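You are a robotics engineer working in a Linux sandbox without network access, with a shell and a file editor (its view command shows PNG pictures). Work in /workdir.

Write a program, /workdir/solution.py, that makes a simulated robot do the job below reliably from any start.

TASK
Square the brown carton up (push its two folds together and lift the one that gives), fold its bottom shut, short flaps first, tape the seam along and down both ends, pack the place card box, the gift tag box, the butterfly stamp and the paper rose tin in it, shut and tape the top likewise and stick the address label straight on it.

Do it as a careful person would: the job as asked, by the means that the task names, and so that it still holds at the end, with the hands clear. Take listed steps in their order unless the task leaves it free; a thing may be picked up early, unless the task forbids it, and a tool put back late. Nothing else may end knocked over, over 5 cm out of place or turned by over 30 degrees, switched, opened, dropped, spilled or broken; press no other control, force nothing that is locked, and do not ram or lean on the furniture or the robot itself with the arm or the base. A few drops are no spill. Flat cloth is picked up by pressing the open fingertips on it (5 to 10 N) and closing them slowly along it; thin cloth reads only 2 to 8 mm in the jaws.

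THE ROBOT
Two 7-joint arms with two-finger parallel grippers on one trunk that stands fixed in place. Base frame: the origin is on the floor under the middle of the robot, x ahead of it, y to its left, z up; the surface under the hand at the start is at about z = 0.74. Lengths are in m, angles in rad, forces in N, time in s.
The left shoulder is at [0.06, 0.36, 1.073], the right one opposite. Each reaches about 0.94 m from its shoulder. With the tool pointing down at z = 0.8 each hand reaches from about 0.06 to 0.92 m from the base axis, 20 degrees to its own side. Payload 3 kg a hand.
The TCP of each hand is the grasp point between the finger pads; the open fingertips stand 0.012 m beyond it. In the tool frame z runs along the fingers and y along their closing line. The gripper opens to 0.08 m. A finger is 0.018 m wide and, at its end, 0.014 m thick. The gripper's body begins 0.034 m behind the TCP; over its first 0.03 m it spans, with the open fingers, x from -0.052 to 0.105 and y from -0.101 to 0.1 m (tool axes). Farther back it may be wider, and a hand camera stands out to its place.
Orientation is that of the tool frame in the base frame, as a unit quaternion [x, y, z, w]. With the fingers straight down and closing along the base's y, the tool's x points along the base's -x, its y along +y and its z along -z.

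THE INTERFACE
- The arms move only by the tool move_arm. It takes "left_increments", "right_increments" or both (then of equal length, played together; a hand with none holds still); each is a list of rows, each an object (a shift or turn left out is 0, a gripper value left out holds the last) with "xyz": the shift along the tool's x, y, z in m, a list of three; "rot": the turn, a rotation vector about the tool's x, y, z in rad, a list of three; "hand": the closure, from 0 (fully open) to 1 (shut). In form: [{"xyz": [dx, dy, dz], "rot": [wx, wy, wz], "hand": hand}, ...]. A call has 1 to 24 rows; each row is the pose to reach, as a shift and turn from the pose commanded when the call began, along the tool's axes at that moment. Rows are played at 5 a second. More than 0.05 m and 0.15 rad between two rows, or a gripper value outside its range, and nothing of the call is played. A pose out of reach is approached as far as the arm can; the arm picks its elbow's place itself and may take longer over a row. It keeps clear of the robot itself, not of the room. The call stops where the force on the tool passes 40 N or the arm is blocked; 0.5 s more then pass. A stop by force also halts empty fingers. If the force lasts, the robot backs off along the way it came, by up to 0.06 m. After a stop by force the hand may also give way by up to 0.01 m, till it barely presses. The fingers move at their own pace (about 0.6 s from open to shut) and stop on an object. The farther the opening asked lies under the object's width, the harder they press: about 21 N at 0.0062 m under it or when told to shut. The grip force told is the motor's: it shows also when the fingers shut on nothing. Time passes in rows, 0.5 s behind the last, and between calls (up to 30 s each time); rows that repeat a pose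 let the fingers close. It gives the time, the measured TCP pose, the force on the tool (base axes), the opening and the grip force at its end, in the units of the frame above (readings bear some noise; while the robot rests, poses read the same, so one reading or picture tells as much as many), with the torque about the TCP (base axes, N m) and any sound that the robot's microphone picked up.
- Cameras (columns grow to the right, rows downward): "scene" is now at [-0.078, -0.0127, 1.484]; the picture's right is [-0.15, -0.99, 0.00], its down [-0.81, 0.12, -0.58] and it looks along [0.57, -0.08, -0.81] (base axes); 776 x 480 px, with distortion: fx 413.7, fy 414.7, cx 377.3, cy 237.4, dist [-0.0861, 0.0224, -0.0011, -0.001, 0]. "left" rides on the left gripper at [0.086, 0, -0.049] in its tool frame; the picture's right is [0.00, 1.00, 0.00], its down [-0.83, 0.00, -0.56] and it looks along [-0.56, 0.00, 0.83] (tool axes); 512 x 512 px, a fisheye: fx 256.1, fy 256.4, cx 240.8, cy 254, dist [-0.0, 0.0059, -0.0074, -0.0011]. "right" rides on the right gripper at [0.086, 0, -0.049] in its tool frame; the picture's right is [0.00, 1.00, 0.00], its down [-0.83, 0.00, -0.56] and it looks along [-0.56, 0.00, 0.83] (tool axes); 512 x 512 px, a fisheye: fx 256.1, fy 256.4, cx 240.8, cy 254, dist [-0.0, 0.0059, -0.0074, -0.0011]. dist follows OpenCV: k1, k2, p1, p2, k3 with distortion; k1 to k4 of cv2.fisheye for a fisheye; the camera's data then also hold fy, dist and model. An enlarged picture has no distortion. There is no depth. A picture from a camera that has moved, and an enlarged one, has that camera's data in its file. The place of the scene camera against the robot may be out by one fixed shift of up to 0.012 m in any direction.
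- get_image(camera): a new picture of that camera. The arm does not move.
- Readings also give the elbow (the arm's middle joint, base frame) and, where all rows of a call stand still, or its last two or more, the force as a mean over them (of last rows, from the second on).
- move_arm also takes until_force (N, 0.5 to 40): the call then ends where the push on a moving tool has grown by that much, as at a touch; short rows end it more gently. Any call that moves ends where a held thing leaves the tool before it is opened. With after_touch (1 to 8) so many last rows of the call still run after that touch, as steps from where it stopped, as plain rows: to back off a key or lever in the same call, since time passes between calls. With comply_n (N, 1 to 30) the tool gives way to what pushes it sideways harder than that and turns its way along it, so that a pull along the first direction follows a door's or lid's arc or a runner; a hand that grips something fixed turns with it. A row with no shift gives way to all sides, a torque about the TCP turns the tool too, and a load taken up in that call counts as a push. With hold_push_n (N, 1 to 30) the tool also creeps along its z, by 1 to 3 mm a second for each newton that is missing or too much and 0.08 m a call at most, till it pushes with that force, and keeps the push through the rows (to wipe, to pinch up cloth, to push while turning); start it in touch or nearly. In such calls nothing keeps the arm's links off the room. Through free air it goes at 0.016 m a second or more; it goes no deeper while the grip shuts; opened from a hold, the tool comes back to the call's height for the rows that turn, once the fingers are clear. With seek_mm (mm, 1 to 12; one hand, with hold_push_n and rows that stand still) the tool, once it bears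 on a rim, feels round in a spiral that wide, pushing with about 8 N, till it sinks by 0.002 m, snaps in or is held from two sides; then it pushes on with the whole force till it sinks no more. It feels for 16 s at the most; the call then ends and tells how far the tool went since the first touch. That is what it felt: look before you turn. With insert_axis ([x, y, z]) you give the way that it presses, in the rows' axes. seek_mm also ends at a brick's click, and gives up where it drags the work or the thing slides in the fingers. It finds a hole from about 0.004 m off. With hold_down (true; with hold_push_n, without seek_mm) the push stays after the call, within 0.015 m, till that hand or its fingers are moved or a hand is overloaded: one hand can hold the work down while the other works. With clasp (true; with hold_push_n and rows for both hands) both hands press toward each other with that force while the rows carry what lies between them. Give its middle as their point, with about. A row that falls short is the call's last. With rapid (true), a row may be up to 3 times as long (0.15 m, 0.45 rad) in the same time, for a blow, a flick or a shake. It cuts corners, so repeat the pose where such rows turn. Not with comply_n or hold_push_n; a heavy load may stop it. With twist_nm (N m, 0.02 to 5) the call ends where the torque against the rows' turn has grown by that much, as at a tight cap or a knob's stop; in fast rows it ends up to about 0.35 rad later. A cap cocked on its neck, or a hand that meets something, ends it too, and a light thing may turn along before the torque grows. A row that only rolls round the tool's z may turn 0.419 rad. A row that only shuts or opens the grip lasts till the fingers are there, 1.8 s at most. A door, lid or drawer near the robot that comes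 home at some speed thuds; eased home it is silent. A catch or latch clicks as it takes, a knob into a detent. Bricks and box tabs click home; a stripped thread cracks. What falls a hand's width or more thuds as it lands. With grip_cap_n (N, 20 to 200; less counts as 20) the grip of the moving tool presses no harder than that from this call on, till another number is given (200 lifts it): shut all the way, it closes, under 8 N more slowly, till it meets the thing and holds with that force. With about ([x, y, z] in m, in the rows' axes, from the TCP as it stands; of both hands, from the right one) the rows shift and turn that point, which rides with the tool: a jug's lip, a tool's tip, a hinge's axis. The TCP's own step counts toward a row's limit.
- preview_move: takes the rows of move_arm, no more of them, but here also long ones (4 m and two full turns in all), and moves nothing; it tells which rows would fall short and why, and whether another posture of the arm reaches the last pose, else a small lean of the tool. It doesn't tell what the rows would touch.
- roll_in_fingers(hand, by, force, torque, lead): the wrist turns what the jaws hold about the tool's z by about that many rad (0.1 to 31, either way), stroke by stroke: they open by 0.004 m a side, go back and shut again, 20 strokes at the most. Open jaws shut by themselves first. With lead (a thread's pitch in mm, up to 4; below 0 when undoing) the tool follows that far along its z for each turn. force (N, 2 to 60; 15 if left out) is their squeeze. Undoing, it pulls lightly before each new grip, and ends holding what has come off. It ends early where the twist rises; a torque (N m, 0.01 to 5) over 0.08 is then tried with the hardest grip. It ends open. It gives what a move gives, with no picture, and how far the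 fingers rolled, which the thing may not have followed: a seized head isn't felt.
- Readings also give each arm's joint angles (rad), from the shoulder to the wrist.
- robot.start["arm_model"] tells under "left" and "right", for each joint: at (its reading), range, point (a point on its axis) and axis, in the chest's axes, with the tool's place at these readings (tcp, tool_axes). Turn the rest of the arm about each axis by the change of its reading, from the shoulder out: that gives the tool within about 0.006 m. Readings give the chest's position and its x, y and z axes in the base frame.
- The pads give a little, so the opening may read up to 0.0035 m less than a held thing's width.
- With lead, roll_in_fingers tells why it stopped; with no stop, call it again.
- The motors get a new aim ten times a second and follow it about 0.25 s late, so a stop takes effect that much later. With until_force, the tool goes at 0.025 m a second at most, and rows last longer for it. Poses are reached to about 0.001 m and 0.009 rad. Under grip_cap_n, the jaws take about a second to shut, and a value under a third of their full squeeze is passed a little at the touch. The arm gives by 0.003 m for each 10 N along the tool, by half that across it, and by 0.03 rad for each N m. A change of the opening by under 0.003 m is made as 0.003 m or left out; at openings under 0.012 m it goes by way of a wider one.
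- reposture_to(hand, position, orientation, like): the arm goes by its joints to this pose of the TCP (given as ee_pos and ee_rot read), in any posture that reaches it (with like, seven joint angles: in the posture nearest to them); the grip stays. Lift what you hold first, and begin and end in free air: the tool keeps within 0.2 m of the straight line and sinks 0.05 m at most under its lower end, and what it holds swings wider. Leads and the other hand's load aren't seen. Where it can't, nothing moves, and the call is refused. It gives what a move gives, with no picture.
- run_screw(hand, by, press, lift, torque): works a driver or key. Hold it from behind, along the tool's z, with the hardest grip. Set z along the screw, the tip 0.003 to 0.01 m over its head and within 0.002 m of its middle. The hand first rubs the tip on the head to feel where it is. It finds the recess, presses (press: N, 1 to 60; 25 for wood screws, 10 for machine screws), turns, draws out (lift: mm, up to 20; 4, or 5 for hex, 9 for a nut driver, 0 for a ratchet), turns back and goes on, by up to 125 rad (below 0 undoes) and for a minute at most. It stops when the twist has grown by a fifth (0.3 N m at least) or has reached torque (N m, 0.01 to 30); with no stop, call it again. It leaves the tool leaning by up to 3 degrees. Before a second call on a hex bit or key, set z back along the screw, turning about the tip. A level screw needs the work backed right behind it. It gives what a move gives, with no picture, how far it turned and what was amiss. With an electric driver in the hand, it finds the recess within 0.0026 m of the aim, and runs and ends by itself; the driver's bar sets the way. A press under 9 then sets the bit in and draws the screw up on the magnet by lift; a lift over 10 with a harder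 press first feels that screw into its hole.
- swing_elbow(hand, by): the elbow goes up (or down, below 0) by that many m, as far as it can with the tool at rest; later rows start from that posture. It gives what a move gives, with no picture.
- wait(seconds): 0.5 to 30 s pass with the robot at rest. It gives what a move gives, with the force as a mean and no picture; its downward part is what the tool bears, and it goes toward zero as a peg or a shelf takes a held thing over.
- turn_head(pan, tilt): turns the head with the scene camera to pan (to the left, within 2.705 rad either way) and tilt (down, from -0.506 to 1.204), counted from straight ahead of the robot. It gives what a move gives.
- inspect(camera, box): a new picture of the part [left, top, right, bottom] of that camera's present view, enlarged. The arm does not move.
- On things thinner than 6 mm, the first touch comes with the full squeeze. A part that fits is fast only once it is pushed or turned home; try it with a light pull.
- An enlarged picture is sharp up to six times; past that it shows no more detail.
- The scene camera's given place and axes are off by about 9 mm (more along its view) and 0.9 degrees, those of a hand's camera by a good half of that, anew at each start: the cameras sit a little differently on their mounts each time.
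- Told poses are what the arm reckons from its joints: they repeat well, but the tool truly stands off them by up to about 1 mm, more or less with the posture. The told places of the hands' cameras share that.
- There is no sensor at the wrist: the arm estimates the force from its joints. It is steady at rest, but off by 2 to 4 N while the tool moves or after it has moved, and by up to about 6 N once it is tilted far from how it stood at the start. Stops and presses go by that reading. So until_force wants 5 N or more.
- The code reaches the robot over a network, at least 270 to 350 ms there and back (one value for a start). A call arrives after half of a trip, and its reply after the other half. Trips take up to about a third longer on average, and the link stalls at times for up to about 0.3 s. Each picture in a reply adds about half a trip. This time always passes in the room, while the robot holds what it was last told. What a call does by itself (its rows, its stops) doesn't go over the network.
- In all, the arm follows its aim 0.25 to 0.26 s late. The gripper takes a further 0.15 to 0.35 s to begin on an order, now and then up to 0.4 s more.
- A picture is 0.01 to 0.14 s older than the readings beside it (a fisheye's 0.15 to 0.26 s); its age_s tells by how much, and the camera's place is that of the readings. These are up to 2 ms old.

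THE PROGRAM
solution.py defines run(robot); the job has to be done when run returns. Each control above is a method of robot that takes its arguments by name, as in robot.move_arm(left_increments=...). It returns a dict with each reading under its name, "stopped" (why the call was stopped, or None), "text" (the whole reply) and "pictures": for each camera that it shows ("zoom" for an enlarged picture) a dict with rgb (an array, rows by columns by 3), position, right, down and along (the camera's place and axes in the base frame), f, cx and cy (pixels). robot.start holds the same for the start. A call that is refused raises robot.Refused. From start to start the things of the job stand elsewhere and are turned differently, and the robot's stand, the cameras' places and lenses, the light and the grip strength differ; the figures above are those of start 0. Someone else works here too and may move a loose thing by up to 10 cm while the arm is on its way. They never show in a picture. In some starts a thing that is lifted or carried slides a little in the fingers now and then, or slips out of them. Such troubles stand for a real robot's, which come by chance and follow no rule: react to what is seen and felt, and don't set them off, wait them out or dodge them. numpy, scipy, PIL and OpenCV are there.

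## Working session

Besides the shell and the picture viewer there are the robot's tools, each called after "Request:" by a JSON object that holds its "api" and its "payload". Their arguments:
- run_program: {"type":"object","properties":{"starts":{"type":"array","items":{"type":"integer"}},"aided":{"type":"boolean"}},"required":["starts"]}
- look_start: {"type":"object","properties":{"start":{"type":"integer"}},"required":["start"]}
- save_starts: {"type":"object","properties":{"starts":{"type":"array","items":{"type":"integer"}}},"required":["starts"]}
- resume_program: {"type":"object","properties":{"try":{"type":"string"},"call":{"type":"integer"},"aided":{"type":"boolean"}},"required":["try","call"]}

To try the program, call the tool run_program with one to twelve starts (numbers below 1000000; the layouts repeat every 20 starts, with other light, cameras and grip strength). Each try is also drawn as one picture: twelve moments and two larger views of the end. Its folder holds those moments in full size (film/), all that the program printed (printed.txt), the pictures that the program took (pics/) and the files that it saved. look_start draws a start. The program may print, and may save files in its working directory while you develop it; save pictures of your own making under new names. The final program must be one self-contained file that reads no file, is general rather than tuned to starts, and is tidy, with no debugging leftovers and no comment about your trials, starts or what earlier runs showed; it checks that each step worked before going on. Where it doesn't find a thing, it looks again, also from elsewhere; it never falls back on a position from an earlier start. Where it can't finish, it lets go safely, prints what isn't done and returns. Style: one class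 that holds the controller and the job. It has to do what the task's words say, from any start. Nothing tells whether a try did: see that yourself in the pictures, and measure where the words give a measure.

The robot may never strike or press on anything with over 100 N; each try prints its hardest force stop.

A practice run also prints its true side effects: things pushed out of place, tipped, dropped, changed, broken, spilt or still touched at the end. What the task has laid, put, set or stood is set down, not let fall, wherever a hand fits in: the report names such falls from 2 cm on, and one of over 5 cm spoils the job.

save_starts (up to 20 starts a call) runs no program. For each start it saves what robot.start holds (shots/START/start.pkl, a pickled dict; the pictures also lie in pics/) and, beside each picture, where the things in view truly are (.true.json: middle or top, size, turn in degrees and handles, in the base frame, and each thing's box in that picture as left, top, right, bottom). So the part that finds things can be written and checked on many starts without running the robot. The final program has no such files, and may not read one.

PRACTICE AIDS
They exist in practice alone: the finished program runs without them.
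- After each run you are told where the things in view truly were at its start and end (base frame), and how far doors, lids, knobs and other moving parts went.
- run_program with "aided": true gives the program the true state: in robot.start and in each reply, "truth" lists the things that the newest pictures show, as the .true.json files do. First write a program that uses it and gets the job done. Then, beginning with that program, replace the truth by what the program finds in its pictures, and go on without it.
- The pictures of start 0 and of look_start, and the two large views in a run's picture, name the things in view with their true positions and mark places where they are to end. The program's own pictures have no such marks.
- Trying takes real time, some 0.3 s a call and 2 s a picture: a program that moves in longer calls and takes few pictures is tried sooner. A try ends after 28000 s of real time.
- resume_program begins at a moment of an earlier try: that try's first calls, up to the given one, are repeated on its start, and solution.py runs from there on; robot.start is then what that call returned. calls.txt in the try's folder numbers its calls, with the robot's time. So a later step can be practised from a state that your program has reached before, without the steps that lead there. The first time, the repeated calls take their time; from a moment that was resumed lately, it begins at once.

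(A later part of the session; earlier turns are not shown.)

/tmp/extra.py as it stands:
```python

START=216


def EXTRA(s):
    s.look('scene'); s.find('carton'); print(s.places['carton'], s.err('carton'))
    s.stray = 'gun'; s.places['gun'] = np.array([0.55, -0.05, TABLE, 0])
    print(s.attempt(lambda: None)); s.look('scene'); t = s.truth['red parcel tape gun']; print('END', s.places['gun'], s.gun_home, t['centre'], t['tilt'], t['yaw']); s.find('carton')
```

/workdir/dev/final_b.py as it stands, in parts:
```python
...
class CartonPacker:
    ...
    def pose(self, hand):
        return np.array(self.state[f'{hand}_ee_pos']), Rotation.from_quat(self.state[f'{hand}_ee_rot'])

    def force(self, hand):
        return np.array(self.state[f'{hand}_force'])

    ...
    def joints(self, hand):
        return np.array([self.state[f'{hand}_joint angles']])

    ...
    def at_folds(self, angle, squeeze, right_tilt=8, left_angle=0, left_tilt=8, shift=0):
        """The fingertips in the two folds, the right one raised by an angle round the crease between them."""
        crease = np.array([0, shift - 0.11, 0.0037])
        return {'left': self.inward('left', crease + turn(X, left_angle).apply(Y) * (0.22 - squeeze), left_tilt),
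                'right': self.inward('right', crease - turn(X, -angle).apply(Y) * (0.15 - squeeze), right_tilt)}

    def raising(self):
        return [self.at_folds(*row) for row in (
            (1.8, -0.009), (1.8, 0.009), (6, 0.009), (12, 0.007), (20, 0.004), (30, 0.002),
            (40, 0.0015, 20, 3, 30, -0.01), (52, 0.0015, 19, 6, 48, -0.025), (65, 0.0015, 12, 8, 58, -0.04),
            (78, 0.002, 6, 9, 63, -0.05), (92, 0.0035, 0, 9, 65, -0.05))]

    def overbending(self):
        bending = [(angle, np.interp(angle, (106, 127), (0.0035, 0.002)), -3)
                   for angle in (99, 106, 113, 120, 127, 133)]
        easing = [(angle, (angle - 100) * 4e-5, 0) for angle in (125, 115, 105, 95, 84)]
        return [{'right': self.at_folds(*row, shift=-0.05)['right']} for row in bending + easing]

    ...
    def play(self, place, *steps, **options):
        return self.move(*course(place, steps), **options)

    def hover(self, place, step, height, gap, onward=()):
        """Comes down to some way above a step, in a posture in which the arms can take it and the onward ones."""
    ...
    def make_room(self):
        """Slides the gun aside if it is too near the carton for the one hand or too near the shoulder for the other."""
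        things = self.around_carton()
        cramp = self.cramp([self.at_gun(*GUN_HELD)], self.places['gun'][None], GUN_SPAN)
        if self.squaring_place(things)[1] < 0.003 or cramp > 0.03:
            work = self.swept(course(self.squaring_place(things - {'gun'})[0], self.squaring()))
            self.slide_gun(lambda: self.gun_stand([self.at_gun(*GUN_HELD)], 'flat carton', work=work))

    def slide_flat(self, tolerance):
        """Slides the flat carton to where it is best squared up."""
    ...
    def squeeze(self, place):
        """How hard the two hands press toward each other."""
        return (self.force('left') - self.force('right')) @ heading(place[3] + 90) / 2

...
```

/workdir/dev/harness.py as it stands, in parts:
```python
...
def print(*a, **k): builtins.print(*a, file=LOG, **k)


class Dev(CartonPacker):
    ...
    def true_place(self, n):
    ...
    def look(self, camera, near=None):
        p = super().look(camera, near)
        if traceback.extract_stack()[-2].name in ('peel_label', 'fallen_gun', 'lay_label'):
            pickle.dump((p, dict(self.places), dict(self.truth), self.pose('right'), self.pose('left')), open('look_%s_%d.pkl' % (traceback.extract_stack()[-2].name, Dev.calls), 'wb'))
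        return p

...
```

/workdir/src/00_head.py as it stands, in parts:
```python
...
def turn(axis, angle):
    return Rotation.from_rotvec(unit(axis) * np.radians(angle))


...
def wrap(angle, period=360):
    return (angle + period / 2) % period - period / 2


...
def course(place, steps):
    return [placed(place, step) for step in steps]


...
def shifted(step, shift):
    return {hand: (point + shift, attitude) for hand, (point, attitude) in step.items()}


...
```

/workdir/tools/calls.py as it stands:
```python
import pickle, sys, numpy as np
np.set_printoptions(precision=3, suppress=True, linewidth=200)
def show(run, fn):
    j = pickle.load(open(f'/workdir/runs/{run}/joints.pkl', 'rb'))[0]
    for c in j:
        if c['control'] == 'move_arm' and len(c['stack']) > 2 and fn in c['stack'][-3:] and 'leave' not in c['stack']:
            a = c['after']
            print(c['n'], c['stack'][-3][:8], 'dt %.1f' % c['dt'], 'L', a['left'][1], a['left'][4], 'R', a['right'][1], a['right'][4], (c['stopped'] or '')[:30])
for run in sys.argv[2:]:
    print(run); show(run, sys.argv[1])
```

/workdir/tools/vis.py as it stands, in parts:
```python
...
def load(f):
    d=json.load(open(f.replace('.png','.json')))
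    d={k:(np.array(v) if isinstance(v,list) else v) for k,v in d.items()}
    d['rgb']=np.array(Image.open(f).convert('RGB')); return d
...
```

```bash
cd /workdir; cat > dev/x42.py <<'E'

def EXTRA(s):
    def ang():
        for cam in ('scene', 'right', 'left'):
            t = {x['name']: x for x in s.robot.get_image(camera=cam)['truth']}
            for n in ('right', 'left', 'back'):
                if 'brown carton %s wall' % n in t:
                    a = t['brown carton %s wall' % n]['now']; return 180 - a if n == 'back' else a
        return -1
    s.make_room(); s.slide_flat(0.003)
    place = s.places['flat carton']
    onward = course(place, s.raising() + s.overbending())
    for n, offset in enumerate((0, 0.001, 0.002, 0.003, -0.001, -0.002, 0.004, 0)):
        steps = [{**step, **shifted({'right': step['right']}, offset * Z)} for step in s.raising()[:6]]
        s.look('scene')
        t = np.array(s.true_place('flat carton')); place = np.r_[t[:2], place[2], place[3] + wrap(t[3] - place[3], 180)]
        if n == 0: s.hover(place, steps[0], 0.07, 0.048, onward)
        s.play(place, shifted(steps[0], 0.015 * Z), pace=0.03)
        s.play(place, steps[0], pace=0.004)
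        free = s.squeeze(place); out = 'off %2.0f' % (offset * 1e3)
        for k, step in enumerate(steps):
            if k in (0, 2, 4): s.play(place, step, pace=0.005); continue
            s.play(place, step, pace=0.005)
            out += ' | a %.1f q %.1f dz %.1f' % (ang(), s.squeeze(place) - free, (s.pose('right')[0][2] - s.aim['right'][0][2]) * 1e3)
        s.play(place, *steps[4::-1], pace=0.005)
        s.play(place, shifted(steps[0], 0.03 * Z), pace=0.03)
        print(out, 'after %.1f' % ang())
E
sed -n '/def call/,/def note/p' dev/harness.py | grep -n truth | cut -c1-200; python3 tools/build.py 0 1 -x dev/x42.py
```

```text
6:        for t in r.get('truth') or []:
7:            self.truth[t['name']] = t
10:            if n != 'label' and any(t['name'] == m for t in r.get('truth') or []) and control != 'get_image' and control != 'inspect':
11:                t = self.truth[m]; p, R = self.pose(h)
```

Request:
{"api": "run_program", "payload": {"starts": [247,249,242], "aided": true}}

```text
start 247: the program ran to its end; ended at 258 s after 155 calls; force stops 0; side effects: none; picture: runs/121_start247/film.png
truly, at the start (base frame, m): brown carton middle [0.51, 0.07, 0.742], turned -90.0 degrees; place card box middle [0.523, 0.368, 0.762], turned 101.0 degrees; brown carton inside top [0.465, 0.07, 0.818], turned -90.0 degrees; gift tag box middle [0.502, 0.46, 0.76], turned 101.0 degrees; butterfly stamp middle [0.653, 0.393, 0.759], turned 106.0 degrees; paper rose tin middle [0.635, 0.486, 0.762], turned 101.0 degrees; address label middle [0.544, -0.435, 0.815], turned -90.0 degrees; carton leaflet middle [0.83, -0.02, 0.873], turned -90.0 degrees; order board middle [0.575, 0.426, 0.743], turned 101.0 degrees; brown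 carton back top flap middle [0.599, -0.08, 0.751], turned to 0.0 degrees (shut 90.0, open 0.0); brown carton back wall middle [0.51, -0.08, 0.751], turned to 178.0 degrees (shut 90.0, open 0.0); red parcel tape gun middle [0.53, -0.29, 0.769], turned 0.0 degrees; brown carton front top flap middle [0.599, 0.07, 0.742], turned to 0.0 degrees (shut 90.0, open 0.0); brown carton left top flap middle [0.595, 0.105, 0.748], turned to 0.0 degrees (shut 90.0, open 0.0); brown carton back bottom flap middle [0.421, -0.08, 0.751], turned to 0.0 degrees (shut 90.0, open 0.0); brown carton left wall middle [0.51, 0.105, 0.748], turned to 2.0 degrees (shut 90.0, open 0.0)
truly, at the end (base frame, m): brown carton middle [0.5, 0.083, 0.742], turned -90.0 degrees; place card box middle [0.523, 0.368, 0.762], turned 101.0 degrees; brown carton inside top [0.456, 0.083, 0.818], turned -90.0 degrees; gift tag box middle [0.502, 0.46, 0.76], turned 101.0 degrees; butterfly stamp middle [0.653, 0.393, 0.759], turned 106.0 degrees; paper rose tin middle [0.635, 0.486, 0.762], turned 101.0 degrees; address label middle [0.544, -0.435, 0.815], turned -90.0 degrees; brown carton left wall middle [0.501, 0.119, 0.756], turned to 8.0 degrees (shut 90.0, open 0.0); red parcel tape gun middle [0.53, -0.29, 0.769], turned 0.0 degrees; brown carton left bottom flap middle [0.416, 0.119, 0.756], turned to 0.0 degrees (shut 90.0, open 0.0); brown carton left top flap middle [0.585, 0.119, 0.756], turned to 0.0 degrees (shut 90.0, open 0.0); brown carton back wall middle [0.5, -0.066, 0.767], turned to 172.0 degrees (shut 90.0, open 0.0); brown carton right bottom flap middle [0.415, -0.102, 0.752], turned to -0.0 degrees (shut 90.0, open 0.0); brown carton back top flap middle [0.589, -0.066, 0.767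], turned to 0.0 degrees (shut 90.0, open 0.0); brown carton back bottom flap middle [0.411, -0.066, 0.767], turned to 0.0 degrees (shut 90.0, open 0.0); brown carton front bottom flap middle [0.412, 0.083, 0.742], turned to 0.0 degrees (shut 90.0, open 0.0)
truly, parts that move: brown carton back top flap turns from 90 (shut) to 0 (open) degrees: 0 at the start, 0 to 0 on the way, 0 at the end; brown carton back wall turns from 90 (shut) to 0 (open) degrees: 178 at the start, 146.8 to 178 on the way, 172 at the end; brown carton front top flap turns from 90 (shut) to 0 (open) degrees: 0 at the start, 0 to 0.1 on the way, 0.1 at the end; brown carton left top flap turns from 90 (shut) to 0 (open) degrees: 0 at the start, 0 to 0 on the way, 0 at the end; brown carton back bottom flap turns from 90 (shut) to 0 (open) degrees: 0 at the start, 0 to 0 on the way, 0 at the end; brown carton left wall turns from 90 (shut) to 0 (open) degrees: 2 at the start, 2 to 33.2 on the way, 8 at the end; brown carton right top flap turns from 90 (shut) to 0 (open) degrees: -0 at the start, -0 to -0 on the way, -0 at the end; brown carton right wall turns from 90 (shut) to 0 (open) degrees: 2 at the start, 2 to 2 on the way, 2 at the end

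start 249: the program ran to its end; ended at 128 s after 64 calls; force stops 1, the hardest at 40 N; side effects: carton is still touched; carton right is still touched; carton left is still touched; picture: runs/121_start249/film.png
truly, at the start (base frame, m): brown carton middle [0.539, 0.087, 0.742], turned -99.0 degrees; place card box middle [0.575, 0.316, 0.762], turned 173.0 degrees; brown carton inside top [0.495, 0.094, 0.818], turned -99.0 degrees; gift tag box middle [0.481, 0.324, 0.76], turned 173.0 degrees; butterfly stamp middle [0.591, 0.447, 0.759], turned 178.0 degrees; paper rose tin middle [0.497, 0.458, 0.762], turned 173.0 degrees; address label middle [0.521, -0.459, 0.815], turned -68.0 degrees; brown carton back wall middle [0.515, -0.061, 0.751], turned to 178.0 degrees (shut 90.0, open 0.0); brown carton back bottom flap middle [0.427, -0.047, 0.751], turned to 0.0 degrees (shut 90.0, open 0.0); order board middle [0.536, 0.383, 0.743], turned 173.0 degrees; brown carton back top flap middle [0.603, -0.075, 0.751], turned to 0.0 degrees (shut 90.0, open 0.0); brown carton front bottom flap middle [0.451, 0.101, 0.742], turned to 0.0 degrees (shut 90.0, open 0.0); brown carton left wall middle [0.545, 0.121, 0.748], turned to 2.0 degrees (shut 90.0, open 0.0); brown carton left bottom flap middle [0.461, 0.135, 0.748], turned to 0.0 degrees (shut 90.0, open 0.0); red parcel tape gun middle [0.536, -0.279, 0.769], turned 3.0 degrees; brown carton front top flap middle [0.627, 0.073, 0.742], turned to 0.0 degrees (shut 90.0, open 0.0)
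truly, at the end (base frame, m): brown carton middle [0.442, 0.093, 0.742], turned -89.0 degrees; place card box middle [0.575, 0.316, 0.762], turned 173.0 degrees; brown carton inside top [0.397, 0.092, 0.818], turned -89.0 degrees; gift tag box middle [0.481, 0.324, 0.76], turned 173.0 degrees; butterfly stamp middle [0.591, 0.447, 0.759], turned 178.0 degrees; paper rose tin middle [0.497, 0.458, 0.762], turned 173.0 degrees; address label middle [0.521, -0.459, 0.815], turned -68.0 degrees; brown carton left wall middle [0.441, 0.129, 0.758], turned to 9.7 degrees (shut 90.0, open 0.0); brown carton left top flap middle [0.526, 0.131, 0.758], turned to 0.0 degrees (shut 90.0, open 0.0); brown carton left bottom flap middle [0.356, 0.127, 0.758], turned to 0.0 degrees (shut 90.0, open 0.0); brown carton back wall middle [0.445, -0.055, 0.771], turned to 170.3 degrees (shut 90.0, open 0.0); brown carton right bottom flap middle [0.361, -0.093, 0.754], turned to -0.0 degrees (shut 90.0, open 0.0); brown carton back top flap middle [0.534, -0.053, 0.771], turned to 0.0 degrees (shut 90.0, open 0.0); brown carton front top flap middle [0.531, 0.095, 0.742], turned to 0.1 degrees (shut 90.0, open 0.0); red parcel tape gun middle [0.536, -0.279, 0.769], turned 3.0 degrees; brown carton front bottom flap middle [0.353, 0.091, 0.742], turned to 0.1 degrees (shut 90.0, open 0.0)
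truly, parts that move: brown carton back wall turns from 90 (shut) to 0 (open) degrees: 178 at the start, 148.1 to 178 on the way, 170.3 at the end; brown carton back bottom flap turns from 90 (shut) to 0 (open) degrees: 0 at the start, 0 to 0 on the way, 0 at the end; brown carton back top flap turns from 90 (shut) to 0 (open) degrees: 0 at the start, 0 to 0 on the way, 0 at the end; brown carton front bottom flap turns from 90 (shut) to 0 (open) degrees: 0 at the start, 0 to 0.1 on the way, 0.1 at the end; brown carton left wall turns from 90 (shut) to 0 (open) degrees: 2 at the start, 2 to 31.9 on the way, 9.7 at the end; brown carton left bottom flap turns from 90 (shut) to 0 (open) degrees: 0 at the start, 0 to 0 on the way, 0 at the end; brown carton front top flap turns from 90 (shut) to 0 (open) degrees: 0 at the start, 0 to 0.1 on the way, 0.1 at the end; brown carton left top flap turns from 90 (shut) to 0 (open) degrees: 0 at the start, 0 to 0 on the way, 0 at the end

start 242: the program ran to its end; ended at 242 s after 155 calls; force stops 0; side effects: none; picture: runs/121_start242/film.png
truly, at the start (base frame, m): brown carton middle [0.574, 0.091, 0.742], turned -74.0 degrees; place card box middle [0.564, 0.462, 0.762], turned -24.0 degrees; brown carton inside top [0.531, 0.079, 0.818], turned -74.0 degrees; gift tag box middle [0.651, 0.426, 0.76], turned -24.0 degrees; butterfly stamp middle [0.511, 0.341, 0.759], turned -19.0 degrees; paper rose tin middle [0.597, 0.303, 0.762], turned -24.0 degrees; address label middle [0.543, -0.468, 0.815], turned -89.0 degrees; brown carton back bottom flap middle [0.53, -0.078, 0.751], turned to 0.0 degrees (shut 90.0, open 0.0); brown carton back wall middle [0.616, -0.053, 0.751],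 turned to 178.0 degrees (shut 90.0, open 0.0); order board middle [0.582, 0.386, 0.743], turned -24.0 degrees; brown carton front bottom flap middle [0.489, 0.066, 0.742], turned to 0.0 degrees (shut 90.0, open 0.0); brown carton back top flap middle [0.701, -0.029, 0.751], turned to 0.0 degrees (shut 90.0, open 0.0); brown carton left bottom flap middle [0.483, 0.101, 0.748], turned to 0.0 degrees (shut 90.0, open 0.0); brown carton left wall middle [0.565, 0.125, 0.748], turned to 2.0 degrees (shut 90.0, open 0.0); red parcel tape gun middle [0.572, -0.292, 0.769], turned -2.0 degrees; brown carton front top flap middle [0.66, 0.115, 0.742], turned to 0.0 degrees (shut 90.0, open 0.0)
truly, at the end (base frame, m): brown carton middle [0.537, 0.099, 0.742], turned -89.0 degrees; place card box middle [0.564, 0.462, 0.762], turned -24.0 degrees; brown carton inside top [0.492, 0.098, 0.818], turned -89.0 degrees; gift tag box middle [0.651, 0.426, 0.76], turned -24.0 degrees; butterfly stamp middle [0.511, 0.341, 0.759], turned -19.0 degrees; paper rose tin middle [0.597, 0.303, 0.762], turned -24.0 degrees; address label middle [0.543, -0.468, 0.815], turned -89.0 degrees; brown carton left wall middle [0.536, 0.135, 0.754], turned to 6.3 degrees (shut 90.0, open 0.0); red parcel tape gun middle [0.572, -0.292, 0.769], turned -2.0 degrees; brown carton left top flap middle [0.621, 0.136, 0.754], turned to 0.2 degrees (shut 90.0, open 0.0); brown carton left bottom flap middle [0.451, 0.133, 0.754], turned to 0.0 degrees (shut 90.0, open 0.0); brown carton back wall middle [0.539, -0.05, 0.762], turned to 173.7 degrees (shut 90.0, open 0.0); brown carton right bottom flap middle [0.455, -0.087, 0.75], turned to -0.0 degrees (shut 90.0, open 0.0); brown carton back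 top flap middle [0.628, -0.049, 0.762], turned to 0.0 degrees (shut 90.0, open 0.0); brown carton back bottom flap middle [0.45, -0.051, 0.762], turned to 0.0 degrees (shut 90.0, open 0.0); brown carton front top flap middle [0.626, 0.101, 0.742], turned to 0.1 degrees (shut 90.0, open 0.0)
truly, parts that move: brown carton back bottom flap turns from 90 (shut) to 0 (open) degrees: 0 at the start, 0 to 0 on the way, 0 at the end; brown carton back wall turns from 90 (shut) to 0 (open) degrees: 178 at the start, 147.9 to 178 on the way, 173.7 at the end; brown carton front bottom flap turns from 90 (shut) to 0 (open) degrees: 0 at the start, 0 to 0 on the way, 0 at the end; brown carton back top flap turns from 90 (shut) to 0 (open) degrees: 0 at the start, 0 to 0 on the way, 0 at the end; brown carton left bottom flap turns from 90 (shut) to 0 (open) degrees: 0 at the start, 0 to 0 on the way, 0 at the end; brown carton left wall turns from 90 (shut) to 0 (open) degrees: 2 at the start, 2 to 32.1 on the way, 6.3 at the end; brown carton front top flap turns from 90 (shut) to 0 (open) degrees: 0 at the start, 0 to 0.1 on the way, 0.1 at the end; brown carton left top flap turns from 90 (shut) to 0 (open) degrees: 0 at the start, 0 to 0.2 on the way, 0.2 at the end
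```

```bash
cd /workdir; for r in runs/121_*; do echo $r; grep -E "^off|^err|FAIL" $r/log.txt | cut -c1-200; done
```

```text
runs/121_start242
off  0 | a 2.0 q 22.1 dz -1.5 | a 11.1 q 19.6 dz -1.3 | a 29.7 q 8.7 dz 0.1 after 3.3
off  1 | a 3.6 q 20.1 dz -1.7 | a 13.8 q 16.1 dz -0.5 | a 32.1 q 5.1 dz -0.9 after 4.3
off  2 | a 3.9 q 20.9 dz -1.6 | a 14.1 q 17.1 dz -0.6 | a 32.1 q 5.2 dz -0.8 after 5.1
off  3 | a 4.6 q 19.8 dz -1.6 | a 14.8 q 14.8 dz -0.6 | a 31.7 q 4.1 dz -1.3 after 5.5
off -1 | a 5.3 q 19.4 dz -1.4 | a 15.5 q 14.0 dz -0.6 | a 30.2 q 3.7 dz -0.6 after 5.8
off -2 | a 5.5 q 18.8 dz -1.7 | a 15.7 q 13.6 dz -1.2 | a 29.7 q 4.0 dz -1.4 after 6.0
off  4 | a 5.8 q 20.9 dz -2.0 | a 15.9 q 14.9 dz -1.2 | a 31.0 q 4.0 dz -1.5 after 6.3
off  0 | a 6.1 q 17.7 dz -2.3 | a 16.3 q 11.8 dz -1.0 | a 29.2 q 3.9 dz -1.9 after 6.3
runs/121_start247
off  0 | a 2.0 q 23.3 dz -0.5 | a 12.1 q 19.5 dz 0.3 | a 30.6 q 7.2 dz 0.6 after 3.6
off  1 | a 2.9 q 24.2 dz -0.5 | a 12.9 q 20.4 dz 0.4 | a 31.0 q 5.7 dz 0.5 after 4.5
off  2 | a 4.7 q 23.2 dz -1.1 | a 15.0 q 17.2 dz 0.1 | a 33.2 q 4.7 dz -0.3 after 5.3
off  3 | a 5.0 q 22.5 dz -0.8 | a 15.5 q 16.7 dz 0.4 | a 32.6 q 4.5 dz -0.1 after 5.6
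off -1 | a 5.5 q 21.1 dz -0.9 | a 15.7 q 15.8 dz 0.2 | a 31.3 q 3.2 dz -0.5 after 6.0
off -2 | a 6.0 q 21.2 dz -1.2 | a 16.4 q 14.8 dz -0.1 | a 31.5 q 4.2 dz -0.7 after 6.6
off  4 | a 6.7 q 21.1 dz -1.0 | a 17.1 q 15.8 dz 0.0 | a 31.5 q 5.5 dz -0.8 after 7.5
off  0 | a 7.5 q 20.4 dz -1.2 | a 18.0 q 12.7 dz 0.0 | a 30.4 q 3.4 dz -0.5 after 8.0
runs/121_start249
off  0 | a 2.0 q 24.6 dz -0.9 | a 11.4 q 17.9 dz -0.9 | a 30.1 q 5.8 dz -0.3 after 3.5
FAILED at call 56 RuntimeError('stopped in row 15 (left hand): the force on the tool passed its limit at 40 N (the readings are from after the stop); the commanded pose is now the measured one') ['EXT
```

```bash
cd /workdir; cat > dev/x42.py <<'E'

def EXTRA(s):
    def ang():
        for cam in ('scene', 'right', 'left'):
            t = {x['name']: x for x in s.robot.get_image(camera=cam)['truth']}
            for n in ('right', 'left', 'back'):
                if 'brown carton %s wall' % n in t:
                    a = t['brown carton %s wall' % n]['now']; return 180 - a if n == 'back' else a
        return -1
    s.make_room(); s.slide_flat(0.003)
    place = s.places['flat carton']
    onward = course(place, s.raising() + s.overbending())
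    for n, offset in enumerate((0.004, 0.003, 0.002, 0.001, 0)):
        steps = [{**step, **shifted({'right': step['right']}, offset * Z)} for step in s.raising()[:6]]
        s.look('scene')
        t = np.array(s.true_place('flat carton')); place = np.r_[t[:2], place[2], place[3] + wrap(t[3] - place[3], 180)]
        if n == 0: s.hover(place, steps[0], 0.07, 0.048, onward)
        s.play(place, shifted(steps[0], 0.015 * Z), pace=0.03)
        s.play(place, steps[0], pace=0.004)
        free = s.squeeze(place); out = 'off %2.0f' % (offset * 1e3)
        for k, step in enumerate(steps):
            s.play(place, step, pace=0.005)
            if k in (1, 3, 5):
                a = ang()
                out += ' | a %.1f q %.1f dz %.1f' % (a, s.squeeze(place) - free, (s.pose('right')[0][2] - s.aim['right'][0][2]) * 1e3)
        if a > 20:
            s.play(place, *s.raising()[6:8], pace=0.01); a3 = ang(); f0 = s.force('right'); p0 = s.pose('right')[0]
            s.play(place, {'right': s.at_folds(52, 0.0055, 19, 6, 48, -0.025)['right']}, pace=0.002)
            along = turn(Z, place[3]).apply(turn(X, -52).apply(-Y))
            print(out + ' | a52 %.1f push %.1f moved %.1f' % (a3, (s.force('right') - f0) @ along, (p0 - s.pose('right')[0]) @ along * 1e3))
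            break
        s.play(place, shifted(steps[-1], 0.03 * Z), pace=0.03)
        s.play(place, shifted(steps[0], 0.07 * Z), pace=0.03)
        print(out, 'after %.1f' % ang())
E
python3 tools/build.py 0 1 -x dev/x42.py; grep -E "^left|^right" runs/121_start249/log.txt; python3 tools/calls.py EXTRA 121_start249 | tail -3
```

```text
left [0.44  0.213 0.754] [0.2 2.7 1.1] [0.2  0.4  0.22 2.64 0.55 0.06 1.44]
right [ 0.449 -0.175  0.777] [-0.2 -3.  -1.2] [-1.14  1.34  1.25  2.48 -1.64  1.07 -3.41]
54 EXTRA dt 2.3 L [0.44  0.213 0.754] [ 0.8  9.  -0.1] R [ 0.448 -0.168  0.806] [ 1.4 -9.9 -0.8] 
55 EXTRA dt 2.0 L [0.439 0.212 0.754] [ 1.1  3.9 -0.5] R [ 0.447 -0.158  0.829] [-0.3 -4.5 -2. ] 
56 EXTRA dt 4.0 L [0.44  0.213 0.754] [0.2 2.7 1.1] R [ 0.449 -0.175  0.777] [-0.2 -3.  -1.2] stopped in row 15 (left hand):
```

Request:
{"api": "run_program", "payload": {"starts": [247,249,242,236], "aided": true}}

```text
start 247: the program ran to its end; ended at 163 s after 95 calls; force stops 0; side effects: carton is still touched; carton right is still touched; carton back is still touched; carton left is still touched; picture: runs/122_start247/film.png
truly, at the start (base frame, m): brown carton middle [0.51, 0.07, 0.742], turned -90.0 degrees; place card box middle [0.523, 0.368, 0.762], turned 101.0 degrees; brown carton inside top [0.465, 0.07, 0.818], turned -90.0 degrees; gift tag box middle [0.502, 0.46, 0.76], turned 101.0 degrees; butterfly stamp middle [0.653, 0.393, 0.759], turned 106.0 degrees; paper rose tin middle [0.635, 0.486, 0.762], turned 101.0 degrees; address label middle [0.544, -0.435, 0.815], turned -90.0 degrees; carton leaflet middle [0.83, -0.02, 0.873], turned -90.0 degrees; order board middle [0.575, 0.426, 0.743], turned 101.0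 degrees; brown carton back top flap middle [0.599, -0.08, 0.751], turned to 0.0 degrees (shut 90.0, open 0.0); brown carton back wall middle [0.51, -0.08, 0.751], turned to 178.0 degrees (shut 90.0, open 0.0); red parcel tape gun middle [0.53, -0.29, 0.769], turned 0.0 degrees; brown carton front top flap middle [0.599, 0.07, 0.742], turned to 0.0 degrees (shut 90.0, open 0.0); brown carton left top flap middle [0.595, 0.105, 0.748], turned to 0.0 degrees (shut 90.0, open 0.0); brown carton back bottom flap middle [0.421, -0.08, 0.751], turned to 0.0 degrees (shut 90.0, open 0.0); brown carton left wall middle [0.51, 0.105, 0.748], turned to 2.0 degrees (shut 90.0, open 0.0)
truly, at the end (base frame, m): brown carton middle [0.5, 0.039, 0.753], turned -90.0 degrees; place card box middle [0.523, 0.368, 0.762], turned 101.0 degrees; brown carton inside top [0.455, 0.031, 0.829], turned -90.0 degrees; gift tag box middle [0.502, 0.46, 0.76], turned 101.0 degrees; butterfly stamp middle [0.653, 0.393, 0.759], turned 106.0 degrees; paper rose tin middle [0.635, 0.486, 0.762], turned 101.0 degrees; address label middle [0.544, -0.435, 0.815], turned -90.0 degrees; brown carton left wall middle [0.5, 0.103, 0.826], turned to 57.5 degrees (shut 90.0, open 0.0); brown carton left top flap middle [0.585, 0.103, 0.826], turned to 0.0 degrees (shut 90.0, open 0.0); brown carton left bottom flap middle [0.415, 0.104, 0.826], turned to 0.0 degrees (shut 90.0, open 0.0); brown carton back wall middle [0.499, -0.054, 0.874], turned to 122.5 degrees (shut 90.0, open 0.0); brown carton right bottom flap middle [0.414, -0.118, 0.801], turned to -0.0 degrees (shut 90.0, open 0.0); brown carton back top flap middle [0.588, -0.054, 0.874], turned to 0.0 degrees (shut 90.0, open 0.0); brown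 carton front top flap middle [0.588, 0.039, 0.753], turned to 0.1 degrees (shut 90.0, open 0.0); brown carton back bottom flap middle [0.41, -0.054, 0.874], turned to 0.0 degrees (shut 90.0, open 0.0); brown carton front bottom flap middle [0.411, 0.04, 0.753], turned to 0.0 degrees (shut 90.0, open 0.0)
truly, parts that move: brown carton back top flap turns from 90 (shut) to 0 (open) degrees: 0 at the start, 0 to 0 on the way, 0 at the end; brown carton back wall turns from 90 (shut) to 0 (open) degrees: 178 at the start, 122.3 to 178 on the way, 122.5 at the end; brown carton front top flap turns from 90 (shut) to 0 (open) degrees: 0 at the start, 0 to 0.1 on the way, 0.1 at the end; brown carton left top flap turns from 90 (shut) to 0 (open) degrees: 0 at the start, 0 to 0 on the way, 0 at the end; brown carton back bottom flap turns from 90 (shut) to 0 (open) degrees: 0 at the start, 0 to 0 on the way, 0 at the end; brown carton left wall turns from 90 (shut) to 0 (open) degrees: 2 at the start, 2 to 57.7 on the way, 57.5 at the end; brown carton right top flap turns from 90 (shut) to 0 (open) degrees: -0 at the start, -0 to -0 on the way, -0 at the end; brown carton right wall turns from 90 (shut) to 0 (open) degrees: 2 at the start, 2 to 2 on the way, 2 at the end

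start 249: the program ran to its end; ended at 125 s after 65 calls; force stops 0; side effects: carton is still touched; carton right is still touched; carton back is still touched; carton left is still touched; picture: runs/122_start249/film.png
truly, at the start (base frame, m): brown carton middle [0.539, 0.087, 0.742], turned -99.0 degrees; place card box middle [0.575, 0.316, 0.762], turned 173.0 degrees; brown carton inside top [0.495, 0.094, 0.818], turned -99.0 degrees; gift tag box middle [0.481, 0.324, 0.76], turned 173.0 degrees; butterfly stamp middle [0.591, 0.447, 0.759], turned 178.0 degrees; paper rose tin middle [0.497, 0.458, 0.762], turned 173.0 degrees; address label middle [0.521, -0.459, 0.815], turned -68.0 degrees; brown carton back wall middle [0.515, -0.061, 0.751], turned to 178.0 degrees (shut 90.0, open 0.0); brown carton back bottom flap middle [0.427, -0.047, 0.751], turned to 0.0 degrees (shut 90.0, open 0.0); order board middle [0.536, 0.383, 0.743], turned 173.0 degrees; brown carton back top flap middle [0.603, -0.075, 0.751], turned to 0.0 degrees (shut 90.0, open 0.0); brown carton front bottom flap middle [0.451, 0.101, 0.742], turned to 0.0 degrees (shut 90.0, open 0.0); brown carton left wall middle [0.545, 0.121, 0.748], turned to 2.0 degrees (shut 90.0, open 0.0); brown carton left bottom flap middle [0.461, 0.135, 0.748], turned to 0.0 degrees (shut 90.0, open 0.0); red parcel tape gun middle [0.536, -0.279, 0.769], turned 3.0 degrees; brown carton front top flap middle [0.627, 0.073, 0.742], turned to 0.0 degrees (shut 90.0, open 0.0)
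truly, at the end (base frame, m): brown carton middle [0.442, 0.059, 0.753], turned -89.0 degrees; place card box middle [0.575, 0.316, 0.762], turned 173.0 degrees; brown carton inside top [0.398, 0.05, 0.829], turned -89.0 degrees; gift tag box middle [0.481, 0.324, 0.76], turned 173.0 degrees; butterfly stamp middle [0.591, 0.447, 0.759], turned 178.0 degrees; paper rose tin middle [0.497, 0.458, 0.762], turned 173.0 degrees; address label middle [0.521, -0.459, 0.815], turned -68.0 degrees; brown carton left wall middle [0.441, 0.123, 0.827], turned to 57.8 degrees (shut 90.0, open 0.0); brown carton left top flap middle [0.526, 0.125, 0.827], turned to 0.0 degrees (shut 90.0, open 0.0); brown carton left bottom flap middle [0.356, 0.122, 0.827], turned to 0.0 degrees (shut 90.0, open 0.0); brown carton back wall middle [0.444, -0.034, 0.875], turned to 122.2 degrees (shut 90.0, open 0.0); brown carton right bottom flap middle [0.36, -0.1, 0.801], turned to -0.0 degrees (shut 90.0, open 0.0); brown carton back top flap middle [0.533, -0.032, 0.875], turned to 0.0 degrees (shut 90.0, open 0.0); brown carton back bottom flap middle [0.355, -0.036, 0.875], turned to 0.0 degrees (shut 90.0, open 0.0); brown carton front top flap middle [0.531, 0.061, 0.753], turned to 0.1 degrees (shut 90.0, open 0.0); brown carton front bottom flap middle [0.353, 0.057, 0.753], turned to 0.1 degrees (shut 90.0, open 0.0)
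truly, parts that move: brown carton back wall turns from 90 (shut) to 0 (open) degrees: 178 at the start, 122.2 to 178 on the way, 122.2 at the end; brown carton back bottom flap turns from 90 (shut) to 0 (open) degrees: 0 at the start, 0 to 0 on the way, 0 at the end; brown carton back top flap turns from 90 (shut) to 0 (open) degrees: 0 at the start, 0 to 0 on the way, 0 at the end; brown carton front bottom flap turns from 90 (shut) to 0 (open) degrees: 0 at the start, 0 to 0.1 on the way, 0.1 at the end; brown carton left wall turns from 90 (shut) to 0 (open) degrees: 2 at the start, 2 to 57.8 on the way, 57.8 at the end; brown carton left bottom flap turns from 90 (shut) to 0 (open) degrees: 0 at the start, 0 to 0 on the way, 0 at the end; brown carton front top flap turns from 90 (shut) to 0 (open) degrees: 0 at the start, 0 to 0.1 on the way, 0.1 at the end; brown carton left top flap turns from 90 (shut) to 0 (open) degrees: 0 at the start, 0 to 0 on the way, 0 at the end

start 242: the program ran to its end; ended at 135 s after 80 calls; force stops 0; side effects: carton is still touched; carton right is still touched; carton back is still touched; carton left is still touched; picture: runs/122_start242/film.png
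truly, at the start (base frame, m): brown carton middle [0.574, 0.091, 0.742], turned -74.0 degrees; place card box middle [0.564, 0.462, 0.762], turned -24.0 degrees; brown carton inside top [0.531, 0.079, 0.818], turned -74.0 degrees; gift tag box middle [0.651, 0.426, 0.76], turned -24.0 degrees; butterfly stamp middle [0.511, 0.341, 0.759], turned -19.0 degrees; paper rose tin middle [0.597, 0.303, 0.762], turned -24.0 degrees; address label middle [0.543, -0.468, 0.815], turned -89.0 degrees; brown carton back bottom flap middle [0.53, -0.078, 0.751], turned to 0.0 degrees (shut 90.0, open 0.0); brown carton back wall middle [0.616, -0.053, 0.751], turned to 178.0 degrees (shut 90.0, open 0.0); order board middle [0.582, 0.386, 0.743], turned -24.0 degrees; brown carton front bottom flap middle [0.489, 0.066, 0.742], turned to 0.0 degrees (shut 90.0, open 0.0); brown carton back top flap middle [0.701, -0.029, 0.751], turned to 0.0 degrees (shut 90.0, open 0.0); brown carton left bottom flap middle [0.483, 0.101, 0.748], turned to 0.0 degrees (shut 90.0, open 0.0); brown carton left wall middle [0.565, 0.125, 0.748], turned to 2.0 degrees (shut 90.0, open 0.0); red parcel tape gun middle [0.572, -0.292, 0.769], turned -2.0 degrees; brown carton front top flap middle [0.66, 0.115, 0.742], turned to 0.0 degrees (shut 90.0, open 0.0)
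truly, at the end (base frame, m): brown carton middle [0.537, 0.05, 0.754], turned -89.0 degrees; place card box middle [0.564, 0.462, 0.762], turned -24.0 degrees; brown carton inside top [0.493, 0.041, 0.83], turned -89.0 degrees; gift tag box middle [0.651, 0.426, 0.76], turned -24.0 degrees; butterfly stamp middle [0.511, 0.341, 0.759], turned -19.0 degrees; paper rose tin middle [0.597, 0.303, 0.762], turned -24.0 degrees; address label middle [0.543, -0.468, 0.815], turned -89.0 degrees; brown carton left wall middle [0.536, 0.114, 0.828], turned to 58.3 degrees (shut 90.0, open 0.0); brown carton right wall middle [0.539, -0.107, 0.802], turned to 58.3 degrees (shut 90.0, open 0.0); brown carton left top flap middle [0.621, 0.116, 0.828], turned to 0.2 degrees (shut 90.0, open 0.0); brown carton left bottom flap middle [0.451, 0.113, 0.828], turned to 0.0 degrees (shut 90.0, open 0.0); brown carton back wall middle [0.538, -0.043, 0.876], turned to 121.7 degrees (shut 90.0, open 0.0); brown carton right bottom flap middle [0.454, -0.108, 0.801], turned to -0.0 degrees (shut 90.0, open 0.0); brown carton back top flap middle [0.627, -0.041, 0.876], turned to 0.0 degrees (shut 90.0, open 0.0); brown carton back bottom flap middle [0.45, -0.044, 0.876], turned to 0.0 degrees (shut 90.0, open 0.0); brown carton front top flap middle [0.626, 0.051, 0.754], turned to 0.1 degrees (shut 90.0, open 0.0)
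truly, parts that move: brown carton back bottom flap turns from 90 (shut) to 0 (open) degrees: 0 at the start, 0 to 0 on the way, 0 at the end; brown carton back wall turns from 90 (shut) to 0 (open) degrees: 178 at the start, 121.7 to 178 on the way, 121.7 at the end; brown carton front bottom flap turns from 90 (shut) to 0 (open) degrees: 0 at the start, 0 to 0 on the way, 0 at the end; brown carton back top flap turns from 90 (shut) to 0 (open) degrees: 0 at the start, 0 to 0 on the way, 0 at the end; brown carton left bottom flap turns from 90 (shut) to 0 (open) degrees: 0 at the start, 0 to 0 on the way, 0 at the end; brown carton left wall turns from 90 (shut) to 0 (open) degrees: 2 at the start, 2 to 58.3 on the way, 58.3 at the end; brown carton front top flap turns from 90 (shut) to 0 (open) degrees: 0 at the start, 0 to 0.1 on the way, 0.1 at the end; brown carton left top flap turns from 90 (shut) to 0 (open) degrees: 0 at the start, 0 to 0.2 on the way, 0.2 at the end

start 236: the program ran to its end; ended at 137 s after 81 calls; force stops 0; side effects: carton is still touched; carton right is still touched; carton back is still touched; carton left is still touched; picture: runs/122_start236/film.png
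truly, at the start (base frame, m): brown carton middle [0.51, 0.17, 0.742], turned -90.0 degrees; place card box middle [0.686, 0.567, 0.762], turned -45.0 degrees; brown carton inside top [0.465, 0.17, 0.818], turned -90.0 degrees; gift tag box middle [0.755, 0.503, 0.76], turned -45.0 degrees; butterfly stamp middle [0.593, 0.473, 0.759], turned -40.0 degrees; paper rose tin middle [0.66, 0.407, 0.762], turned -45.0 degrees; address label middle [0.544, -0.335, 0.815], turned -90.0 degrees; brown carton back wall middle [0.51, 0.02, 0.751], turned to 178.0 degrees (shut 90.0, open 0.0); brown carton back bottom flap middle [0.421, 0.02, 0.751], turned to 0.0 degrees (shut 90.0, open 0.0); brown carton right bottom flap middle [0.425, -0.015, 0.744], turned to -0.0 degrees (shut 90.0, open 0.0); brown carton back top flap middle [0.599, 0.02, 0.751], turned to 0.0 degrees (shut 90.0, open 0.0); brown carton front bottom flap middle [0.421, 0.17, 0.742], turned to 0.0 degrees (shut 90.0, open 0.0); brown carton left wall middle [0.51, 0.205, 0.748], turned to 2.0 degrees (shut 90.0, open 0.0); brown carton left bottom flap middle [0.425, 0.205, 0.748], turned to 0.0 degrees (shut 90.0, open 0.0); brown carton front top flap middle [0.599, 0.17, 0.742], turned to 0.0 degrees (shut 90.0, open 0.0); brown carton left top flap middle [0.595, 0.205, 0.748], turned to 0.0 degrees (shut 90.0, open 0.0)
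truly, at the end (base frame, m): brown carton middle [0.5, 0.156, 0.753], turned -90.0 degrees; place card box middle [0.686, 0.567, 0.762], turned -45.0 degrees; brown carton inside top [0.456, 0.148, 0.83], turned -90.0 degrees; gift tag box middle [0.755, 0.503, 0.76], turned -45.0 degrees; butterfly stamp middle [0.593, 0.473, 0.759], turned -40.0 degrees; paper rose tin middle [0.66, 0.407, 0.762], turned -45.0 degrees; address label middle [0.544, -0.335, 0.815], turned -90.0 degrees; brown carton left wall middle [0.5, 0.221, 0.827], turned to 58.2 degrees (shut 90.0, open 0.0); brown carton right wall middle [0.5, -0.001, 0.802], turned to 58.2 degrees (shut 90.0, open 0.0); brown carton left top flap middle [0.585, 0.221, 0.827], turned to 0.0 degrees (shut 90.0, open 0.0); brown carton left bottom flap middle [0.416, 0.221, 0.827], turned to 0.0 degrees (shut 90.0, open 0.0); brown carton back wall middle [0.5, 0.064, 0.876], turned to 121.8 degrees (shut 90.0, open 0.0); brown carton right bottom flap middle [0.415, 0.0, 0.802], turned to -0.0 degrees (shut 90.0, open 0.0); brown carton back top flap middle [0.589, 0.064, 0.876], turned to 0.0 degrees (shut 90.0, open 0.0); brown carton back bottom flap middle [0.411, 0.064, 0.876], turned to 0.0 degrees (shut 90.0, open 0.0); brown carton front top flap middle [0.589, 0.156, 0.753], turned to 0.1 degrees (shut 90.0, open 0.0)
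truly, parts that move: brown carton back wall turns from 90 (shut) to 0 (open) degrees: 178 at the start, 121.7 to 178 on the way, 121.8 at the end; brown carton back bottom flap turns from 90 (shut) to 0 (open) degrees: 0 at the start, 0 to 0 on the way, 0 at the end; brown carton right bottom flap turns from 90 (shut) to 0 (open) degrees: -0 at the start, -0 to -0 on the way, -0 at the end; brown carton back top flap turns from 90 (shut) to 0 (open) degrees: 0 at the start, 0 to 0 on the way, 0 at the end; brown carton front bottom flap turns from 90 (shut) to 0 (open) degrees: 0 at the start, 0 to 0.1 on the way, 0.1 at the end; brown carton left wall turns from 90 (shut) to 0 (open) degrees: 2 at the start, 2 to 58.3 on the way, 58.2 at the end; brown carton left bottom flap turns from 90 (shut) to 0 (open) degrees: 0 at the start, 0 to 0 on the way, 0 at the end; brown carton front top flap turns from 90 (shut) to 0 (open) degrees: 0 at the start, 0 to 0.1 on the way, 0.1 at the end
```

```bash
cd /workdir; for r in runs/122_*; do echo $r; grep -E "^off|^err|FAIL" $r/log.txt | cut -c1-200; done
```

```text
runs/122_start236
off  4 | a 2.0 q 5.6 dz 1.0 | a 2.0 q -0.3 dz -0.7 | a 2.0 q -0.4 dz 0.4 after 2.0
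off  3 | a 2.2 q 20.6 dz -1.4 | a 2.0 q -0.3 dz -0.1 | a 2.0 q -1.2 dz -0.2 after 2.0
off  2 | a 2.0 q 20.6 dz -2.2 | a 12.4 q 16.6 dz -0.4 | a 30.0 q 4.8 dz -0.5 | a52 58.0 push 8.3 moved 0.4
runs/122_start242
off  4 | a 2.1 q 21.3 dz -0.9 | a 2.0 q -0.8 dz -0.3 | a 2.0 q -0.6 dz 0.4 after 2.0
off  3 | a 2.0 q 21.2 dz -1.1 | a 2.0 q 0.1 dz -0.2 | a 2.0 q -0.2 dz -0.1 after 2.0
off  2 | a 2.1 q 19.7 dz -0.9 | a 12.0 q 15.7 dz -0.7 | a 29.5 q 4.3 dz -0.5 | a52 58.0 push 8.9 moved 0.4
runs/122_start247
off  4 | a 2.0 q 2.1 dz 0.8 | a 2.0 q -0.5 dz -0.3 | a 2.0 q 0.8 dz -0.2 after 2.0
off  3 | a 2.0 q 5.1 dz 1.2 | a 2.0 q 0.7 dz -0.3 | a 2.0 q 0.8 dz -0.2 after 2.0
off  2 | a 2.0 q 19.8 dz -1.7 | a 2.0 q 0.3 dz -0.1 | a 2.0 q -0.2 dz -0.5 after 2.0
off  1 | a 2.0 q 20.2 dz -1.5 | a 12.0 q 15.0 dz -1.4 | a 29.0 q 4.9 dz -0.6 | a52 57.6 push 6.6 moved 0.9
runs/122_start249
off  4 | a 2.1 q 22.6 dz -1.5 | a 2.0 q -0.4 dz -0.5 | a 2.0 q 0.7 dz -0.4 after 2.0
off  3 | a 2.1 q 22.5 dz -2.1 | a 12.5 q 18.7 dz -0.5 | a 29.8 q 4.9 dz -0.5 | a52 57.6 push 8.7 moved 0.5
```

```bash
cd /workdir; cat > /tmp/a.py <<'E'
import pickle, sys, glob, os, numpy as np
np.set_printoptions(precision=2, suppress=True, linewidth=200)
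rows = []
for run in sorted(glob.glob('/workdir/runs/*/joints.pkl')):
    name = run.split('/')[-2]
    if int(name[:3]) < 100 or int(name[:3]) > 119: continue
    try: j, arm = pickle.load(open(run, 'rb'))
    except Exception as e: continue
    mv = [c for c in j if c['control'] == 'move_arm' and len(c['stack']) > 2]
    of = [c for c in mv if c['stack'][-3] == 'open_folds']
    if len(of) < 4: continue
    c = of[3]
    rows.append((c['after']['left'][0][5], name, np.array(c['after']['left'][0]), c['after']['left'][1]))
print(np.array(arm['left']['range']).T)
rows.sort(key=lambda r: r[0])
for r in rows[:14]: print(*r[1:])
print(len(rows), np.percentile([r[0] for r in rows], [10, 25, 50, 90]))
E
python3 /tmp/a.py; grep -n "LEEWAY" src/00_head.py; grep -n "stopped in row 3" runs/119_start258/*.txt | cut -c1-300 | head -3
```

```text
[[-2.86 -1.73 -2.86  0.1  -2.86 -0.58 -3.65]
 [ 2.86  1.73  2.86  3.04  2.86  3.12  2.08]]
119_start240 [0.35 0.43 0.24 2.61 0.44 0.04 1.73] [0.42 0.13 0.75]
110_start240 [0.34 0.43 0.24 2.61 0.43 0.04 1.73] [0.42 0.14 0.75]
110_start249 [0.16 0.4  0.25 2.65 0.55 0.06 1.43] [0.44 0.21 0.75]
111_start259 [-0.07  0.4   0.28  2.66  0.39  0.08  1.37] [0.45 0.28 0.75]
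110_start241 [0.1  0.37 0.18 2.67 0.79 0.08 1.09] [0.44 0.29 0.75]
111_start253 [0.07 0.41 0.25 2.63 0.46 0.08 1.42] [0.45 0.24 0.75]
104_start219 [-0.06  0.4   0.28  2.65  0.36  0.09  1.41] [0.46 0.27 0.75]
111_start258 [0.44 0.45 0.17 2.53 0.46 0.09 1.72] [0.44 0.12 0.75]
111_start257 [0.24 0.42 0.19 2.58 0.46 0.1  1.52] [0.46 0.19 0.75]
108_start238 [0.51 0.46 0.14 2.52 0.48 0.11 1.75] [0.43 0.1  0.75]
112_start241 [0.15 0.37 0.13 2.66 0.87 0.11 1.01] [0.44 0.29 0.75]
104_start218 [0.5  0.46 0.13 2.51 0.49 0.12 1.73] [0.44 0.1  0.75]
119_start258 [0.52 0.46 0.12 2.5  0.49 0.12 1.72] [0.44 0.1  0.75]
109_start234 [0.1  0.44 0.22 2.56 0.33 0.12 1.52] [0.47 0.22 0.75]
51 [0.08 0.12 0.16 0.34]
260:LEEWAY = 0.1
runs/119_start258/log.txt:3:  #52 STOP stopped in row 3 (left hand): the force on the tool passed its limit at 40 N (the readings are from after the stop); the ['attempt', 'square_up', 'play', 'move']
runs/119_start258/log.txt:7:Trouble: stopped in row 3 (left hand): the force on the tool passed its limit at 40 N (the readings are from after the stop); the commanded pose is now the measured one.
```

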